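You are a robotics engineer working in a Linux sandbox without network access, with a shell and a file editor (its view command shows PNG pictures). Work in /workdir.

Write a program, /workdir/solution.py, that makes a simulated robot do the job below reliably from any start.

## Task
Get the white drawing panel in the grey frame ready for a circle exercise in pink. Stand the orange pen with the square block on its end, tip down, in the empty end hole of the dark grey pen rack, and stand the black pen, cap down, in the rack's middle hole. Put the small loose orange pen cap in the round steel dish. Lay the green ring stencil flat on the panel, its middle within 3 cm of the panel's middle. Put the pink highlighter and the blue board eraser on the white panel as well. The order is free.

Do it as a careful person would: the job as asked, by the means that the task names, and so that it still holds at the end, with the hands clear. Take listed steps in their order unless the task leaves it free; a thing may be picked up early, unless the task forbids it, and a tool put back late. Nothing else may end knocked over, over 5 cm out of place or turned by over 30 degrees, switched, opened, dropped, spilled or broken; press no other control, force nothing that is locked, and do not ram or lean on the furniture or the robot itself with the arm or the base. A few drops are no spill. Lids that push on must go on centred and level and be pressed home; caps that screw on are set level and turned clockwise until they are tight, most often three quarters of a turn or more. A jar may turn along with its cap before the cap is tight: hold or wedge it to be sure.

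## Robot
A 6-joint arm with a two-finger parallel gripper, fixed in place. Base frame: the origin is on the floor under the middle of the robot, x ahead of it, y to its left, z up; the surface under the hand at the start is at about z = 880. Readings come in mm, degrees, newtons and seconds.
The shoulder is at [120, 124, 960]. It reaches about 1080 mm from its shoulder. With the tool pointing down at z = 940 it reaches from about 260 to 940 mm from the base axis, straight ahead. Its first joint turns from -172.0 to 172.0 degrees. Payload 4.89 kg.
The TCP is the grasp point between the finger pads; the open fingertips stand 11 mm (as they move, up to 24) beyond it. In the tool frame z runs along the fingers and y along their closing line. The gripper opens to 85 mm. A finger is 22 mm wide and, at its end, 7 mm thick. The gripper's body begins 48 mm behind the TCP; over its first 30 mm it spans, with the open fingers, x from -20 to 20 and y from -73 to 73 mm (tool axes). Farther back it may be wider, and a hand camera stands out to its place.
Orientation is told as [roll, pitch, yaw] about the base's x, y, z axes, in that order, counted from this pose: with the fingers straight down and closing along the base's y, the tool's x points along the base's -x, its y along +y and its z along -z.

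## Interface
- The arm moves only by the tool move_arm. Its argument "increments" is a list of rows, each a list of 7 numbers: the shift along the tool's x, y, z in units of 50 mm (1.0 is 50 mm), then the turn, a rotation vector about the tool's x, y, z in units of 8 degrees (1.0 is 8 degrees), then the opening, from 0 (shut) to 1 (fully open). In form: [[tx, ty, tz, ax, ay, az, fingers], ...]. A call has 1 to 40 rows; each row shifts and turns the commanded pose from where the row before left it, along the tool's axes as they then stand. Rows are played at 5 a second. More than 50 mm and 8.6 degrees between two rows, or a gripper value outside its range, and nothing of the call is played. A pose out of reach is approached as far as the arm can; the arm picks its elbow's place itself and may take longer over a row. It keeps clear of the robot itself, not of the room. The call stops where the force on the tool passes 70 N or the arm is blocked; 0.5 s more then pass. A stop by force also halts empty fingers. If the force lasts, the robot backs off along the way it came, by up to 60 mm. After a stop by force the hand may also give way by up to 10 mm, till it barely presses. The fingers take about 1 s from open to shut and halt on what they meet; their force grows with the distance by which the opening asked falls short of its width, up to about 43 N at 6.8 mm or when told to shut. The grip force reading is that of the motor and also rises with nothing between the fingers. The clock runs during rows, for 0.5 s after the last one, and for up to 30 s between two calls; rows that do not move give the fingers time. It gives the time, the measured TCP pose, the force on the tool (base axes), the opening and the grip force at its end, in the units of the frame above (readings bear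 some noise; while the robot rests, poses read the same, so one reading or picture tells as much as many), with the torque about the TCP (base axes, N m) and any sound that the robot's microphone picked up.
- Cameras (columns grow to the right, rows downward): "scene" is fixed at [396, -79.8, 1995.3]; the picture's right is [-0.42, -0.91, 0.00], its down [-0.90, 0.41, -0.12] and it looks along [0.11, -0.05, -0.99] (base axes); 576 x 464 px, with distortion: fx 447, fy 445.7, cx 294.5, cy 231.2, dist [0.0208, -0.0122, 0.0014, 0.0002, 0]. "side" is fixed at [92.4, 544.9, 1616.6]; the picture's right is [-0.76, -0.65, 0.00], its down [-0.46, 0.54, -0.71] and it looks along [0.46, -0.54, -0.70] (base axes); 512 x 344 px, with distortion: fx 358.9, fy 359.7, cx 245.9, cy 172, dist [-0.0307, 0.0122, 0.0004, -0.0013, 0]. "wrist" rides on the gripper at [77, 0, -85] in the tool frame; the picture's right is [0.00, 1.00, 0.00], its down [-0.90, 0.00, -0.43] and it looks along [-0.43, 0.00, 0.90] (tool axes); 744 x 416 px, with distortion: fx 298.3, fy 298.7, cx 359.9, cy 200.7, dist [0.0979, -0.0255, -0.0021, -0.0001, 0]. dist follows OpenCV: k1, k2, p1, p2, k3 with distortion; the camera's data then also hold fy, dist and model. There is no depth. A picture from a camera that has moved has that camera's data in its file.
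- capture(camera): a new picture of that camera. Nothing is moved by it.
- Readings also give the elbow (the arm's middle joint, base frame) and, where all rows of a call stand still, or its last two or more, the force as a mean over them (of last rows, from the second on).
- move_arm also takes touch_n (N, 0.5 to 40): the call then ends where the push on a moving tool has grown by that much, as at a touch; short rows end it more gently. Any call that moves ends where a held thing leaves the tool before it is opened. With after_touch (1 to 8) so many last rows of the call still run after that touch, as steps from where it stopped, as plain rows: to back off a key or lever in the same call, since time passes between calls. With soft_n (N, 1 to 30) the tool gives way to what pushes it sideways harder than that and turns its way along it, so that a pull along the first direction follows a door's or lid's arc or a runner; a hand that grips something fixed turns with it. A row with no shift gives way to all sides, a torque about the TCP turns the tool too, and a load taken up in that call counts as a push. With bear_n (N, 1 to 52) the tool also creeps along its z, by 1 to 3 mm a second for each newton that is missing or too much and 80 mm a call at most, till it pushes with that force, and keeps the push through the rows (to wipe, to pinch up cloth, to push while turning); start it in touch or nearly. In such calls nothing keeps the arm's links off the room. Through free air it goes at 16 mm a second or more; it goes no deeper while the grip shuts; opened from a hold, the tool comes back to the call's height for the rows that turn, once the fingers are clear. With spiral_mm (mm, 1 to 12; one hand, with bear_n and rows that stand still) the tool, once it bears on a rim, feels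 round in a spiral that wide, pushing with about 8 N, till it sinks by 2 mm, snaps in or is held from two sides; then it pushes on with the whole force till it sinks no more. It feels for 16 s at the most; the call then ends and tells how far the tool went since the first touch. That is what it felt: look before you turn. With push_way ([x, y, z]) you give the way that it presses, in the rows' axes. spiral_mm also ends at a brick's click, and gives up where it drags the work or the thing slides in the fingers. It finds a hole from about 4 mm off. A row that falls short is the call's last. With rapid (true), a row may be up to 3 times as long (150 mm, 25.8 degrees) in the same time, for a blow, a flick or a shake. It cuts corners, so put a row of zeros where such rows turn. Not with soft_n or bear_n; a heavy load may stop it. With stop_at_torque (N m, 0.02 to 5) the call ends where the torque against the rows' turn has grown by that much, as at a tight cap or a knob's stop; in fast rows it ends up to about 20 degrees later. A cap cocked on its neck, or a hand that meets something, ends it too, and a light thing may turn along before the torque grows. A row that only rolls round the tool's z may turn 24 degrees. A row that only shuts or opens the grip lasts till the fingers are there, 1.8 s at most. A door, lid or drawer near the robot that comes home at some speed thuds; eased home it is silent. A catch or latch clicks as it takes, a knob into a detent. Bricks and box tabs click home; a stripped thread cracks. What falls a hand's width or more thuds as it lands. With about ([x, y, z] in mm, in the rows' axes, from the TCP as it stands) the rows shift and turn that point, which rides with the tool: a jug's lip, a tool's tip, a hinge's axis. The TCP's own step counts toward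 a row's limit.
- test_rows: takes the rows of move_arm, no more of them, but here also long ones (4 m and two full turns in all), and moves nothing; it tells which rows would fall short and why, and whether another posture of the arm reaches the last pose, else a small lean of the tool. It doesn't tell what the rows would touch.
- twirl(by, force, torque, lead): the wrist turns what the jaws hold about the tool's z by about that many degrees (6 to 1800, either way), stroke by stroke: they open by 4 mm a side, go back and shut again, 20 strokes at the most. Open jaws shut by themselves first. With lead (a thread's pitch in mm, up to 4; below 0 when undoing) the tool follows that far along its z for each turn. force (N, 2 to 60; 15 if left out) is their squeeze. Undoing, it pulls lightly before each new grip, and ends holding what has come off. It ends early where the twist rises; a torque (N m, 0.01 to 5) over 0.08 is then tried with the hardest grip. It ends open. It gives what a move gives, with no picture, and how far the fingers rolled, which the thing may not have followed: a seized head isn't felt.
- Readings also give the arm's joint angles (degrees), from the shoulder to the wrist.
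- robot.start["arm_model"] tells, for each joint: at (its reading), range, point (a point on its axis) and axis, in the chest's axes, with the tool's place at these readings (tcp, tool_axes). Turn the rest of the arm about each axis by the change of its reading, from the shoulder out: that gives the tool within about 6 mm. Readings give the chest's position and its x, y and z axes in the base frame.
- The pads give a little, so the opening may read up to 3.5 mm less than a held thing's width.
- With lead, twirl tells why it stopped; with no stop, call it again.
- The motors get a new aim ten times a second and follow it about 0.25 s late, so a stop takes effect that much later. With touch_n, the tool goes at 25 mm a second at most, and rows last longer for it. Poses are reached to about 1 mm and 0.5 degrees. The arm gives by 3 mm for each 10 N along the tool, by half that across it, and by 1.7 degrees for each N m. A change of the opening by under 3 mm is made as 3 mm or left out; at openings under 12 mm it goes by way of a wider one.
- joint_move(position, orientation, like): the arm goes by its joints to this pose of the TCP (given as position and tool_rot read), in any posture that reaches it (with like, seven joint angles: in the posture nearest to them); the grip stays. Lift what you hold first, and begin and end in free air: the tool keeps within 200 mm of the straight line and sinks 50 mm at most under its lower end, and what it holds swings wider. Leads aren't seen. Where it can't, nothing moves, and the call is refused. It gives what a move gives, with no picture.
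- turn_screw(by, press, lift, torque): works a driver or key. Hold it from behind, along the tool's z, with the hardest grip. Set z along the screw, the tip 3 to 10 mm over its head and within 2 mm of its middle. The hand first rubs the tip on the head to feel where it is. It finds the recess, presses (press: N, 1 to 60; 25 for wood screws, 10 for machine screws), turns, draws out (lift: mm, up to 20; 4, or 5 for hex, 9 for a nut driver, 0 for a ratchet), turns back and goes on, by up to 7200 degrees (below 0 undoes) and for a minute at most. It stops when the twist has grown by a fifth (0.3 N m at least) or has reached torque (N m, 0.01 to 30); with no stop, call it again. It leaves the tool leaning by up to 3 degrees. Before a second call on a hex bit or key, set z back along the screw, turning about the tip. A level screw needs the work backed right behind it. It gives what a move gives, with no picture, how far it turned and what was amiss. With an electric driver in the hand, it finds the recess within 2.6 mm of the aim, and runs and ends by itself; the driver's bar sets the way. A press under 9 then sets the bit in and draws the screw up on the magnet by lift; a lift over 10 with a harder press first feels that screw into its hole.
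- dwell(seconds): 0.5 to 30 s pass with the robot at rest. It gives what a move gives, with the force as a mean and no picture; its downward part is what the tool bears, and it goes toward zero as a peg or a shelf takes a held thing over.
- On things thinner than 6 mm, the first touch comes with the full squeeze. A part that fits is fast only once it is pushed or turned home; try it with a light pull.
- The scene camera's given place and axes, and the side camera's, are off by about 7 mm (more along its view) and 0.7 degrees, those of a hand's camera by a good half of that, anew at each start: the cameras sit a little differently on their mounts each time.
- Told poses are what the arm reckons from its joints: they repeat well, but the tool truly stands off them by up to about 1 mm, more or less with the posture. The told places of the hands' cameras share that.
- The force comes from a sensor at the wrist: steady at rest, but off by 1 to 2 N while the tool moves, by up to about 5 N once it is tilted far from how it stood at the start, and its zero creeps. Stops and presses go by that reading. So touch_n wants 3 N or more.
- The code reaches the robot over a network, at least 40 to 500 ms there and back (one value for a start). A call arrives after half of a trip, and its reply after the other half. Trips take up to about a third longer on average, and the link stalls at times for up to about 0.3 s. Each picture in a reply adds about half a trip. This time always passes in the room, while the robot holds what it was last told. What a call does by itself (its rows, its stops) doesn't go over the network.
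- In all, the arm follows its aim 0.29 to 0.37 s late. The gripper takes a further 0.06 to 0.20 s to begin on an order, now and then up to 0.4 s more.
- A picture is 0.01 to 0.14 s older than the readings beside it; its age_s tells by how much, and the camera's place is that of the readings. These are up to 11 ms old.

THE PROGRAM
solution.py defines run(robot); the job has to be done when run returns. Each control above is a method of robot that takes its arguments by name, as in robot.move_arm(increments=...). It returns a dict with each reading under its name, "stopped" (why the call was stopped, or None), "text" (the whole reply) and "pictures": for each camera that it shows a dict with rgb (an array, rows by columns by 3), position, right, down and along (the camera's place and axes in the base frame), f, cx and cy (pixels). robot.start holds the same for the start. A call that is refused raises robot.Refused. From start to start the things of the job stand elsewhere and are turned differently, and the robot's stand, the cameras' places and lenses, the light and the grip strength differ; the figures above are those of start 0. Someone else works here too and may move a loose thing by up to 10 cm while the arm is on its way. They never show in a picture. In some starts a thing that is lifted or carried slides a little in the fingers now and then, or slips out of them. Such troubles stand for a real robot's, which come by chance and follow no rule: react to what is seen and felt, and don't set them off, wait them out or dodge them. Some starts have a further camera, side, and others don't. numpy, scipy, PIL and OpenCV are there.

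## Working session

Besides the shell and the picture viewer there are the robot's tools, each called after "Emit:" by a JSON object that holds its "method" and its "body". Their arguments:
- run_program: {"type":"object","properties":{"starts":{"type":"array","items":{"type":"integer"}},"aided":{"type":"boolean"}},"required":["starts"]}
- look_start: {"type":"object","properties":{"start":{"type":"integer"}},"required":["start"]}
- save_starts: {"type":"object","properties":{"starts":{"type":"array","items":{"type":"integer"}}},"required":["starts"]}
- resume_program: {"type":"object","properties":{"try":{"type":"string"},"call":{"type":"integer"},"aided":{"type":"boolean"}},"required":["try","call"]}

Start 0 reads:
time: 0.0
position: [530.3, -76.8, 1200.1]
tool_rot: [0.0, 0.0, 0.0]
contact_force: [0.0, 0.0, 0.0]
moment: [0.0, 0.0, 0.0]
opening: 85.3
grasp_force: 0.0
joint angles: [-25.6, -4.1, 0.0, 85.5, 81.5, 90.0, -25.6]
elbow: [36.0, 19.0, 1383.9]
chest position: [0.0, 0.0, 960.1]
chest axes: [[1.0, -0.0002, 0.0], [0.0002, 1.0, 0.0], [0.0, 0.0, 1.0]]
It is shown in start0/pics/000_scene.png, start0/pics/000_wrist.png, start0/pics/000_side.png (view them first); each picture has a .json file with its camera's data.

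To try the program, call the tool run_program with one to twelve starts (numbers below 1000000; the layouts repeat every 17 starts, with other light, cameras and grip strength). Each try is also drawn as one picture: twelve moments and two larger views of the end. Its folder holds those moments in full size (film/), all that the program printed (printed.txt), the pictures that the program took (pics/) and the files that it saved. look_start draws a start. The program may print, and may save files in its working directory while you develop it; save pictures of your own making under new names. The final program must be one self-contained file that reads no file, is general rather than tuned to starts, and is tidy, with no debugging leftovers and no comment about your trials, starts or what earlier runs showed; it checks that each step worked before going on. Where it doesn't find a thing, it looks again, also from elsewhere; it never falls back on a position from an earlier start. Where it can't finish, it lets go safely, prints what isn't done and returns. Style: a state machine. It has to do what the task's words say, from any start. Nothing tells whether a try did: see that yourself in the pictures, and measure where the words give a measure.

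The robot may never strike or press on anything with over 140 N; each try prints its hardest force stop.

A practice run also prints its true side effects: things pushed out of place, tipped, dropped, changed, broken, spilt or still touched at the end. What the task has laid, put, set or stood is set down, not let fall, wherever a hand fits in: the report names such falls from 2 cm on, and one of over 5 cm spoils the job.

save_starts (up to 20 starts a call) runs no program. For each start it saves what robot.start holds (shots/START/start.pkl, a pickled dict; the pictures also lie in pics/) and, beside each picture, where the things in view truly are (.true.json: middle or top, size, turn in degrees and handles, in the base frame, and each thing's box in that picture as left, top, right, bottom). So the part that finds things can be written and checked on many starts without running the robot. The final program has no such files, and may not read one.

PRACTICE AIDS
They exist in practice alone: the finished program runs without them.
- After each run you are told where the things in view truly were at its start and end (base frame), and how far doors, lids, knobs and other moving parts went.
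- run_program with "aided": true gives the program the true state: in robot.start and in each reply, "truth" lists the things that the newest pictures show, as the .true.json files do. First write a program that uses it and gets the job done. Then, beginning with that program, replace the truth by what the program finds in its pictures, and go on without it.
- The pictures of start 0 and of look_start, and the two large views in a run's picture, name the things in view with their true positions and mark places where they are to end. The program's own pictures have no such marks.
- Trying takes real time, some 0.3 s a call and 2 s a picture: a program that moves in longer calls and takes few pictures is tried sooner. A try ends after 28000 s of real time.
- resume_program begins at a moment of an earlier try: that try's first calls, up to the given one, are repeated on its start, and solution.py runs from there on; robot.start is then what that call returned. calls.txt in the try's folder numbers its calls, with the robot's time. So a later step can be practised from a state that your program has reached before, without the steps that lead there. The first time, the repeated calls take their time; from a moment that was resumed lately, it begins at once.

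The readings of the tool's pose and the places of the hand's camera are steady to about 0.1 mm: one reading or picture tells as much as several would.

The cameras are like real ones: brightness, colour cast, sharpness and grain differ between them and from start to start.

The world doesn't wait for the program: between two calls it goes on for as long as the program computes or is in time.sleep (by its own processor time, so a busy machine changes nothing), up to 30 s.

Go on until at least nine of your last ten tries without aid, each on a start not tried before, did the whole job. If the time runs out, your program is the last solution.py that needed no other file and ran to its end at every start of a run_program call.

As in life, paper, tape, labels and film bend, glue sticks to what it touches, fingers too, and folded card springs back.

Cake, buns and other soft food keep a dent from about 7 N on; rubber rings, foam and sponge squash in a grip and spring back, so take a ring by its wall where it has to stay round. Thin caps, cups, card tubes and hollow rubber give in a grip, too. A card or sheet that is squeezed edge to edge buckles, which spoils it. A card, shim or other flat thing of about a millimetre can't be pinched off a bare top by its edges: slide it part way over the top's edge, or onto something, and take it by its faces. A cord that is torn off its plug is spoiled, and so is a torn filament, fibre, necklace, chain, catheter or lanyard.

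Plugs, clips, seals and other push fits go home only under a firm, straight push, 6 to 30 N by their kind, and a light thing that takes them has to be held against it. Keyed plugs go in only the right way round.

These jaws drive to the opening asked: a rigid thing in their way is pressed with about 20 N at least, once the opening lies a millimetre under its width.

```bash
cd /workdir; ls -laR . | head -50; cat start0/pics/*.json; nproc; free -g; python3 -c "import cv2, numpy, scipy; print(cv2.__version__, numpy.__version__, scipy.__version__)"
```

```text
.:
total 16
drwxr-xr-x  4 agent agent 4096 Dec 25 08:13 .
drwxr-xr-x 22 root  root  4096 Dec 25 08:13 ..
drwxr-xr-x  2 agent agent 4096 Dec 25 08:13 pics
drwxr-xr-x  3 agent agent 4096 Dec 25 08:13 start0

./pics:
total 8
drwxr-xr-x 2 agent agent 4096 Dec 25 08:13 .
drwxr-xr-x 4 agent agent 4096 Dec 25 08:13 ..

./start0:
total 12
drwxr-xr-x 3 agent agent 4096 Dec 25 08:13 .
drwxr-xr-x 4 agent agent 4096 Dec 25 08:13 ..
drwxr-xr-x 2 agent agent 4096 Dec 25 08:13 pics

./start0/pics:
total 1044
drwxr-xr-x 2 agent agent   4096 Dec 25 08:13 .
drwxr-xr-x 3 agent agent   4096 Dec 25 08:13 ..
-rw-r--r-- 1 agent agent    272 Jan  1  1970 000_scene.json
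-rw-r--r-- 1 agent agent 367532 Jan  1  1970 000_scene.png
-rw-r--r-- 1 agent agent    273 Jan  1  1970 000_side.json
-rw-r--r-- 1 agent agent 289192 Jan  1  1970 000_side.png
-rw-r--r-- 1 agent agent    275 Jan  1  1970 000_wrist.json
-rw-r--r-- 1 agent agent 386305 Jan  1  1970 000_wrist.png
{"position": [396.0, -79.8, 1995.3], "right": [-0.4169, -0.909, 0.0], "down": [-0.9025, 0.414, -0.1185], "along": [0.1077, -0.0494, -0.993], "f": 447.0, "cx": 294.5, "cy": 231.2, "fy": 445.7, "dist": [0.0208, -0.0122, 0.0014, 0.0002, 0], "model": "radial", "age_s": 0.039}{"position": [92.4, 544.9, 1616.6], "right": [-0.7636, -0.6456, 0.0], "down": [-0.455, 0.5382, -0.7094], "along": [0.458, -0.5418, -0.7048], "f": 358.9, "cx": 245.9, "cy": 172.0, "fy": 359.7, "dist": [-0.0307, 0.0122, 0.0004, -0.0013, 0], "model": "radial", "age_s": 0.039}{"position": [453.8, -76.7, 1284.7], "right": [-0.0003, 1.0, -0.0008], "down": [0.9023, 0.0006, 0.4312], "along": [0.4312, -0.0006, -0.9023], "f": 298.3, "cx": 359.9, "cy": 200.7, "fy": 298.7, "dist": [0.0979, -0.0255, -0.0021, -0.0001, 0], "model": "radial", "age_s": 0.025}2
               total        used        free      shared  buff/cache   available
Mem:               3           0           3           0           0           3
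Swap:              0           0           0
4.12.0 2.3.5 1.16.1
```

View /workdir/start0/pics/000_scene.png

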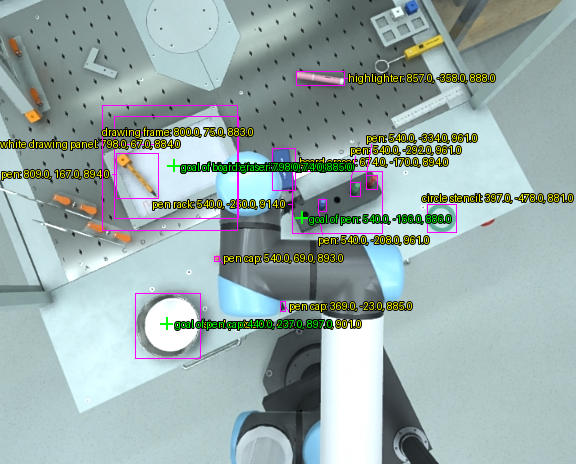

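View /workdir/start0/pics/000_wrist.png

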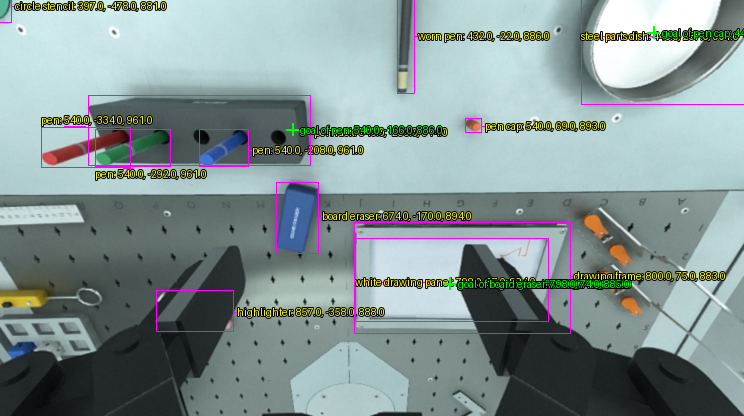

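View /workdir/start0/pics/000_side.png

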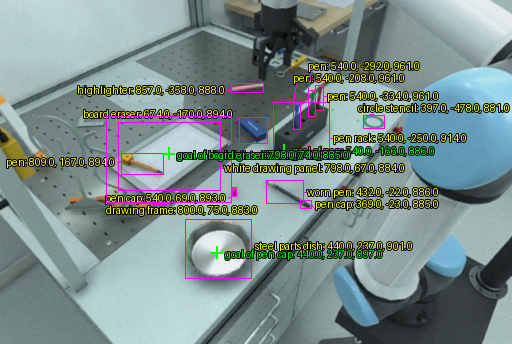

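Emit:
{"method": "save_starts", "body": {"starts": [0,1,2,3,4,5,6,7,8,9,10,11,12,13,14,15,16]}}

```text
shots/0: start.pkl, pics/000_scene.true.json, pics/000_wrist.true.json, pics/000_side.true.json
shots/1: start.pkl, pics/000_scene.true.json, pics/000_wrist.true.json, pics/000_side.true.json
shots/2: start.pkl, pics/000_scene.true.json, pics/000_wrist.true.json, pics/000_side.true.json
shots/3: start.pkl, pics/000_scene.true.json, pics/000_wrist.true.json, pics/000_side.true.json
shots/4: start.pkl, pics/000_scene.true.json, pics/000_wrist.true.json, pics/000_side.true.json
shots/5: start.pkl, pics/000_scene.true.json, pics/000_wrist.true.json, pics/000_side.true.json
shots/6: start.pkl, pics/000_scene.true.json, pics/000_wrist.true.json, pics/000_side.true.json
shots/7: start.pkl, pics/000_scene.true.json, pics/000_wrist.true.json, pics/000_side.true.json
shots/8: start.pkl, pics/000_scene.true.json, pics/000_wrist.true.json, pics/000_side.true.json
shots/9: start.pkl, pics/000_scene.true.json, pics/000_wrist.true.json, pics/000_side.true.json
shots/10: start.pkl, pics/000_scene.true.json, pics/000_wrist.true.json, pics/000_side.true.json
shots/11: start.pkl, pics/000_scene.true.json, pics/000_wrist.true.json, pics/000_side.true.json
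shots/12: start.pkl, pics/000_scene.true.json, pics/000_wrist.true.json, pics/000_side.true.json
shots/13: start.pkl, pics/000_scene.true.json, pics/000_wrist.true.json, pics/000_side.true.json
shots/14: start.pkl, pics/000_scene.true.json, pics/000_wrist.true.json, pics/000_side.true.json
shots/15: start.pkl, pics/000_scene.true.json, pics/000_wrist.true.json, pics/000_side.true.json
shots/16: start.pkl, pics/000_scene.true.json, pics/000_wrist.true.json, pics/000_side.true.json
```

```bash
cd /workdir; ls -R shots/0 shots/1; python3 -c "
import pickle, json
s=pickle.load(open('shots/0/start.pkl','rb'))
for k,v in s.items():
    if k=='pictures':
        for c,p in v.items():
            print(c,{a:(b.shape if a=='rgb' else b) for a,b in p.items()})
    else: print(k,v)
"; for c in scene wrist side; do echo $c; cat shots/0/pics/000_$c.true.json; echo; done
```

```text
shots/0:
pics
start.pkl

shots/0/pics:
000_scene.json
000_scene.png
000_scene.true.json
000_side.json
000_side.png
000_side.true.json
000_wrist.json
000_wrist.png
000_wrist.true.json

shots/1:
pics
start.pkl

shots/1/pics:
000_scene.json
000_scene.png
000_scene.true.json
000_side.json
000_side.png
000_side.true.json
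000_wrist.json
000_wrist.png
000_wrist.true.json
stopped None
text time: 0.0
position: [530.3, -76.8, 1200.1]
tool_rot: [0.0, 0.0, 0.0]
contact_force: [0.0, 0.0, 0.0]
moment: [0.0, 0.0, 0.0]
opening: 85.3
grasp_force: 0.0
joint angles: [-25.6, -4.1, 0.0, 85.5, 81.5, 90.0, -25.6]
elbow: [36.0, 19.0, 1383.9]
chest position: [0.0, 0.0, 960.1]
chest axes: [[1.0, -0.0002, 0.0], [0.0002, 1.0, 0.0], [0.0, 0.0, 1.0]]
time 0.0
position [530.3, -76.8, 1200.1]
tool_rot [0.0, 0.0, 0.0]
contact_force [0.0, 0.0, 0.0]
moment [0.0, 0.0, 0.0]
opening 85.3
grasp_force 0.0
joint angles [-25.6, -4.1, 0.0, 85.5, 81.5, 90.0, -25.6]
elbow [36.0, 19.0, 1383.9]
chest position [0.0, 0.0, 960.1]
chest axes [[1.0, -0.0002, 0.0], [0.0002, 1.0, 0.0], [0.0, 0.0, 1.0]]
scene {'position': array([ 396. ,  -79.8, 1995.3]), 'right': array([-0.4169, -0.909 ,  0.    ]), 'down': array([-0.9025,  0.414 , -0.1185]), 'along': array([ 0.1077, -0.0494, -0.993 ]), 'f': 447.0, 'cx': 294.5, 'cy': 231.2, 'fy': 445.7, 'dist': array([ 0.0208, -0.0122,  0.0014,  0.0002,  0.    ]), 'model': 'radial', 'age_s': 0.039, 'rgb': (464, 576, 3)}
wrist {'position': array([ 453.8,  -76.7, 1284.7]), 'right': array([-3.e-04,  1.e+00, -8.e-04]), 'down': array([9.023e-01, 6.000e-04, 4.312e-01]), 'along': array([ 4.312e-01, -6.000e-04, -9.023e-01]), 'f': 298.3, 'cx': 359.9, 'cy': 200.7, 'fy': 298.7, 'dist': array([ 0.0979, -0.0255, -0.0021, -0.0001,  0.    ]), 'model': 'radial', 'age_s': 0.025, 'rgb': (416, 744, 3)}
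side {'position': array([  92.4,  544.9, 1616.6]), 'right': array([-0.7636, -0.6456,  0.    ]), 'down': array([-0.455 ,  0.5382, -0.7094]), 'along': array([ 0.458 , -0.5418, -0.7048]), 'f': 358.9, 'cx': 245.9, 'cy': 172.0, 'fy': 359.7, 'dist': array([-0.0307,  0.0122,  0.0004, -0.0013,  0.    ]), 'model': 'radial', 'age_s': 0.039, 'rgb': (344, 512, 3)}
arm_model {'at': [-25.58, -4.1, 0.0, 85.55, 81.49, 90.02, -25.59], 'range': [[-170.0, 170.0], [-95.0, 112.0], [0.0, 0.0], [2.0, 164.0], [-66.0, 273.0], [-170.0, 170.0], [-175.0, 175.0]], 'point': [[60.0, 0.0, 0.0], [119.6, 124.5, 0.0], [119.6, 124.5, 0.0], [35.6, 19.4, 423.9], [385.3, -148.0, 482.2], [440.1, -33.4, 482.2], [530.4, -76.6, 382.2]], 'axis': [[0.0, 0.0, 1.0], [0.4318, 0.902, 0.0], [0.0, 0.0, 0.0], [0.4318, 0.902, 0.0], [-0.4318, -0.902, 0.0], [-0.902, 0.4318, -0.0006], [0.0004, -0.0005, -1.0]], 'slides': [False, False, False, False, False, False, False], 'tcp': [530.4, -76.7, 240.2], 'tool_axes': [[-1.0, -0.0001, -0.0004], [-0.0001, 1.0, -0.0005], [0.0004, -0.0005, -1.0]]}
scene
{"time_s": 0.0, "things": [{"name": "pen", "centre": [809.0, 167.0, 894.0], "size": [25.0, 25.0, 137.0], "yaw": 107.0, "tilt": 94, "foot_top_z": [877.0, 912.0], "box": [116, 153, 158, 198]}, {"name": "pen rack first hole", "top": [540.0, -166.0, 886.0], "size": [17.0, 17.0], "yaw": -90.0}, {"name": "worn pen", "centre": [432.0, -22.0, 886.0], "size": [11.0, 11.0, 137.0], "yaw": -90.0, "tilt": 90, "foot_top_z": [878.0, 893.0]}, {"name": "pen cap", "centre": [540.0, 69.0, 893.0], "size": [13.0, 12.0, 27.0], "yaw": -90.0, "tilt": 0, "foot_top_z": [880.0, 907.0], "box": [214, 256, 219, 261]}, {"name": "steel parts dish", "centre": [440.0, 237.0, 901.0], "size": [150.0, 146.0, 42.0], "yaw": -44.0, "tilt": 0, "foot_top_z": [880.0, 922.0], "box":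 [135, 293, 200, 358]}, {"name": "circle stencil", "centre": [397.0, -478.0, 881.0], "size": [72.0, 72.0, 2.0], "yaw": 43.0, "tilt": 0, "foot_top_z": [880.0, 882.0], "box": [427, 204, 456, 232]}, {"name": "white drawing panel", "top": [798.0, 74.0, 885.0], "size": [250.0, 150.0], "yaw": -90.0}, {"name": "highlighter", "centre": [857.0, -358.0, 888.0], "size": [122.0, 17.0, 17.0], "yaw": 56.0, "tilt": 0, "foot_top_z": [880.0, 897.0], "box": [296, 71, 344, 85]}, {"name": "board eraser", "centre": [674.0, -170.0, 894.0], "size": [102.0, 44.0, 28.0], "yaw": 165.0, "tilt": 0, "foot_top_z": [880.0, 908.0], "box": [272, 148, 295, 190]}, {"name": "pen", "centre": [540.0, -208.0, 961.0], "size": [11.0, 11.0, 137.0], "yaw": -86.0, "tilt": 180, "foot_top_z": [893.0, 1030.0], "box": [318, 199, 326, 211]}, {"name": "pen", "centre": [540.0, -292.0, 961.0], "size": [11.0, 11.0, 137.0], "yaw": -88.0, "tilt": 180, "foot_top_z": [893.0, 1030.0], "box": [350, 182, 360, 196]}, {"name": "pen rack", "centre": [540.0, -250.0, 914.0], "size": [212.0, 62.0, 68.0], "yaw": -90.0, "tilt": 0, "foot_top_z": [880.0, 948.0], "box": [292, 171, 382, 233]}, {"name": "pen", "centre": [540.0, -334.0, 961.0], "size": [11.0, 11.0, 137.0], "yaw": -93.0, "tilt": 180, "foot_top_z": [893.0, 1030.0], "box": [366, 175, 377, 189]}, {"name": "pen cap", "centre": [369.0, -23.0, 885.0], "size": [13.0, 12.0, 27.0], "yaw": -90.0, "tilt": 90, "foot_top_z": [877.0, 893.0], "box": [280, 301, 285, 311]}, {"name": "white drawing panel", "centre": [798.0, 67.0, 884.0], "size": [303.0, 181.0, 2.0], "yaw": -90.0, "tilt": 0, "foot_top_z": [883.0, 885.0], "box": [114, 116, 238, 218]}, {"name": "drawing frame", "centre": [800.0, 75.0, 883.0], "size": [312.0, 212.0, 14.0], "yaw": -90.0, "tilt": 0, "foot_top_z": [876.0, 890.0], "box":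 [102, 105, 237, 230]}]}
wrist
{"time_s": 0.0, "things": [{"name": "pen", "centre": [809.0, 167.0, 894.0], "size": [25.0, 25.0, 137.0], "yaw": 107.0, "tilt": 94, "foot_top_z": [877.0, 912.0]}, {"name": "pen rack first hole", "top": [540.0, -166.0, 886.0], "size": [17.0, 17.0], "yaw": -90.0}, {"name": "worn pen", "centre": [432.0, -22.0, 886.0], "size": [11.0, 11.0, 137.0], "yaw": -90.0, "tilt": 90, "foot_top_z": [878.0, 893.0], "box": [397, -18, 414, 93]}, {"name": "pen cap", "centre": [540.0, 69.0, 893.0], "size": [13.0, 12.0, 27.0], "yaw": -90.0, "tilt": 0, "foot_top_z": [880.0, 907.0], "box": [465, 118, 481, 132]}, {"name": "steel parts dish", "centre": [440.0, 237.0, 901.0], "size": [150.0, 146.0, 42.0], "yaw": -44.0, "tilt": 0, "foot_top_z": [880.0, 922.0], "box": [581, -30, 767, 104]}, {"name": "circle stencil", "centre": [397.0, -478.0, 881.0], "size": [72.0, 72.0, 2.0], "yaw": 43.0, "tilt": 0, "foot_top_z": [880.0, 882.0], "box": [-49, -30, 11, 22]}, {"name": "white drawing panel", "top": [798.0, 74.0, 885.0], "size": [250.0, 150.0], "yaw": -90.0}, {"name": "highlighter", "centre": [857.0, -358.0, 888.0], "size": [122.0, 17.0, 17.0], "yaw": 56.0, "tilt": 0, "foot_top_z": [880.0, 897.0], "box": [156, 290, 233, 331]}, {"name": "board eraser", "centre": [674.0, -170.0, 894.0], "size": [102.0, 44.0, 28.0], "yaw": 165.0, "tilt": 0, "foot_top_z": [880.0, 908.0], "box": [276, 182, 318, 253]}, {"name": "pen", "centre": [540.0, -208.0, 961.0], "size": [11.0, 11.0, 137.0], "yaw": -86.0, "tilt": 180, "foot_top_z": [893.0, 1030.0], "box": [199, 129, 248, 166]}, {"name": "pen", "centre": [540.0, -292.0, 961.0], "size": [11.0, 11.0, 137.0], "yaw": -88.0, "tilt": 180, "foot_top_z": [893.0, 1030.0], "box": [95, 129, 170, 166]}, {"name": "pen rack", "centre": [540.0, -250.0, 914.0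], "size": [212.0, 62.0, 68.0], "yaw": -90.0, "tilt": 0, "foot_top_z": [880.0, 948.0], "box": [88, 95, 310, 165]}, {"name": "pen", "centre": [540.0, -334.0, 961.0], "size": [11.0, 11.0, 137.0], "yaw": -93.0, "tilt": 180, "foot_top_z": [893.0, 1030.0], "box": [41, 127, 130, 167]}, {"name": "pen cap", "centre": [369.0, -23.0, 885.0], "size": [13.0, 12.0, 27.0], "yaw": -90.0, "tilt": 90, "foot_top_z": [877.0, 893.0]}, {"name": "white drawing panel", "centre": [798.0, 67.0, 884.0], "size": [303.0, 181.0, 2.0], "yaw": -90.0, "tilt": 0, "foot_top_z": [883.0, 885.0], "box": [355, 238, 548, 321]}, {"name": "drawing frame", "centre": [800.0, 75.0, 883.0], "size": [312.0, 212.0, 14.0], "yaw": -90.0, "tilt": 0, "foot_top_z": [876.0, 890.0], "box": [354, 222, 570, 333]}]}
side
{"time_s": 0.0, "things": [{"name": "pen", "centre": [809.0, 167.0, 894.0], "size": [25.0, 25.0, 137.0], "yaw": 107.0, "tilt": 94, "foot_top_z": [877.0, 912.0], "box": [121, 153, 163, 174]}, {"name": "pen rack first hole", "top": [540.0, -166.0, 886.0], "size": [17.0, 17.0], "yaw": -90.0}, {"name": "worn pen", "centre": [432.0, -22.0, 886.0], "size": [11.0, 11.0, 137.0], "yaw": -90.0, "tilt": 90, "foot_top_z": [878.0, 893.0], "box": [266, 180, 303, 203]}, {"name": "pen cap", "centre": [540.0, 69.0, 893.0], "size": [13.0, 12.0, 27.0], "yaw": -90.0, "tilt": 0, "foot_top_z": [880.0, 907.0], "box": [232, 187, 236, 196]}, {"name": "steel parts dish", "centre": [440.0, 237.0, 901.0], "size": [150.0, 146.0, 42.0], "yaw": -44.0, "tilt": 0, "foot_top_z": [880.0, 922.0], "box": [185, 219, 251, 278]}, {"name": "circle stencil", "centre": [397.0, -478.0, 881.0], "size": [72.0, 72.0, 2.0], "yaw": 43.0, "tilt": 0, "foot_top_z": [880.0, 882.0], "box": [363, 115, 384, 128]}, {"name": "white drawing panel", "top": [798.0, 74.0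, 885.0], "size": [250.0, 150.0], "yaw": -90.0}, {"name": "highlighter", "centre": [857.0, -358.0, 888.0], "size": [122.0, 17.0, 17.0], "yaw": 56.0, "tilt": 0, "foot_top_z": [880.0, 897.0], "box": [231, 83, 263, 92]}, {"name": "board eraser", "centre": [674.0, -170.0, 894.0], "size": [102.0, 44.0, 28.0], "yaw": 165.0, "tilt": 0, "foot_top_z": [880.0, 908.0], "box": [239, 117, 267, 143]}, {"name": "pen", "centre": [540.0, -208.0, 961.0], "size": [11.0, 11.0, 137.0], "yaw": -86.0, "tilt": 180, "foot_top_z": [893.0, 1030.0], "box": [293, 103, 300, 129]}, {"name": "pen", "centre": [540.0, -292.0, 961.0], "size": [11.0, 11.0, 137.0], "yaw": -88.0, "tilt": 180, "foot_top_z": [893.0, 1030.0], "box": [308, 90, 315, 116]}, {"name": "pen rack", "centre": [540.0, -250.0, 914.0], "size": [212.0, 62.0, 68.0], "yaw": -90.0, "tilt": 0, "foot_top_z": [880.0, 948.0], "box": [273, 102, 329, 158]}, {"name": "pen", "centre": [540.0, -334.0, 961.0], "size": [11.0, 11.0, 137.0], "yaw": -93.0, "tilt": 180, "foot_top_z": [893.0, 1030.0], "box": [315, 85, 323, 110]}, {"name": "pen cap", "centre": [369.0, -23.0, 885.0], "size": [13.0, 12.0, 27.0], "yaw": -90.0, "tilt": 90, "foot_top_z": [877.0, 893.0], "box": [300, 200, 311, 208]}, {"name": "white drawing panel", "centre": [798.0, 67.0, 884.0], "size": [303.0, 181.0, 2.0], "yaw": -90.0, "tilt": 0, "foot_top_z": [883.0, 885.0], "box": [118, 122, 220, 190]}, {"name": "drawing frame", "centre": [800.0, 75.0, 883.0], "size": [312.0, 212.0, 14.0], "yaw": -90.0, "tilt": 0, "foot_top_z": [876.0, 890.0], "box": [106, 116, 231, 202]}]}
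```

```bash
cd /workdir; cat > tl.py <<'E'
import pickle, json, glob, sys
import numpy as np
def truth(s):
    out=[]
    for c in ['scene','wrist','side']:
        try: t=json.load(open(f'shots/{s}/pics/000_{c}.true.json'))['things']
        except FileNotFoundError: continue
        for x in t:
            k={a:b for a,b in x.items() if a!='box'}
            if k not in out: out.append(k)
    return out
if __name__=='__main__':
  for s in map(int,sys.argv[1:]):
    st=pickle.load(open(f'shots/{s}/start.pkl','rb'))
    print('== ',s,st['position'],st['tool_rot'],st['chest position'],st['joint angles'],list(st['pictures']))
    for t in sorted(truth(s),key=lambda t:t['name']):
        print('   ',t['name'],t.get('centre',t.get('top')),t['size'],t['yaw'],t.get('tilt'),t.get('foot_top_z'))
E
python3 tl.py 1 2 3 4 5 6 7 8
```

```text
==  1 [387.9, -432.3, 1165.8] [0.0, 0.0, 0.0] [-0.1, 0.1, 959.9] [-67.1, 4.7, 0.0, 81.8, 86.5, 90.0, -67.1] ['scene', 'wrist', 'side']
    board eraser [936.0, -243.0, 894.0] [102.0, 44.0, 28.0] -41.0 0 [880.0, 908.0]
    circle stencil [504.0, -662.0, 881.0] [72.0, 72.0, 2.0] -152.0 0 [880.0, 882.0]
    highlighter [736.0, -252.0, 888.0] [122.0, 17.0, 17.0] -63.0 0 [880.0, 897.0]Traceback (most recent call last):
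  File "/workdir/tl.py", line 17, in <module>
    print('   ',t['name'],t.get('centre',t.get('top')),t['size'],t['yaw'],t.get('tilt'),t.get('foot_top_z'))
                                                       ~^^^^^^^^
KeyError: 'size'
```

```bash
cd /workdir; mkdir -p v; python3 -c "
import cv2, numpy as np
for g in range(0,17,6):
    ims=[cv2.imread(f'shots/{s}/pics/000_scene.png') for s in range(g,min(g+6,17))]
    print([i.shape for i in ims])
    ims=[cv2.resize(i,(576,464)) for i in ims]
    while len(ims)<6: ims.append(np.zeros_like(ims[0]))
    cv2.imwrite(f'v/scene{g}.png',np.vstack([np.hstack(ims[:3]),np.hstack(ims[3:])]))
"
```

```text
[(464, 576, 3), (464, 576, 3), (464, 576, 3), (464, 576, 3), (464, 576, 3), (464, 576, 3)]
[(464, 576, 3), (464, 576, 3), (464, 576, 3), (464, 576, 3), (464, 576, 3), (464, 576, 3)]
[(464, 576, 3), (464, 576, 3), (464, 576, 3), (464, 576, 3), (464, 576, 3)]
```

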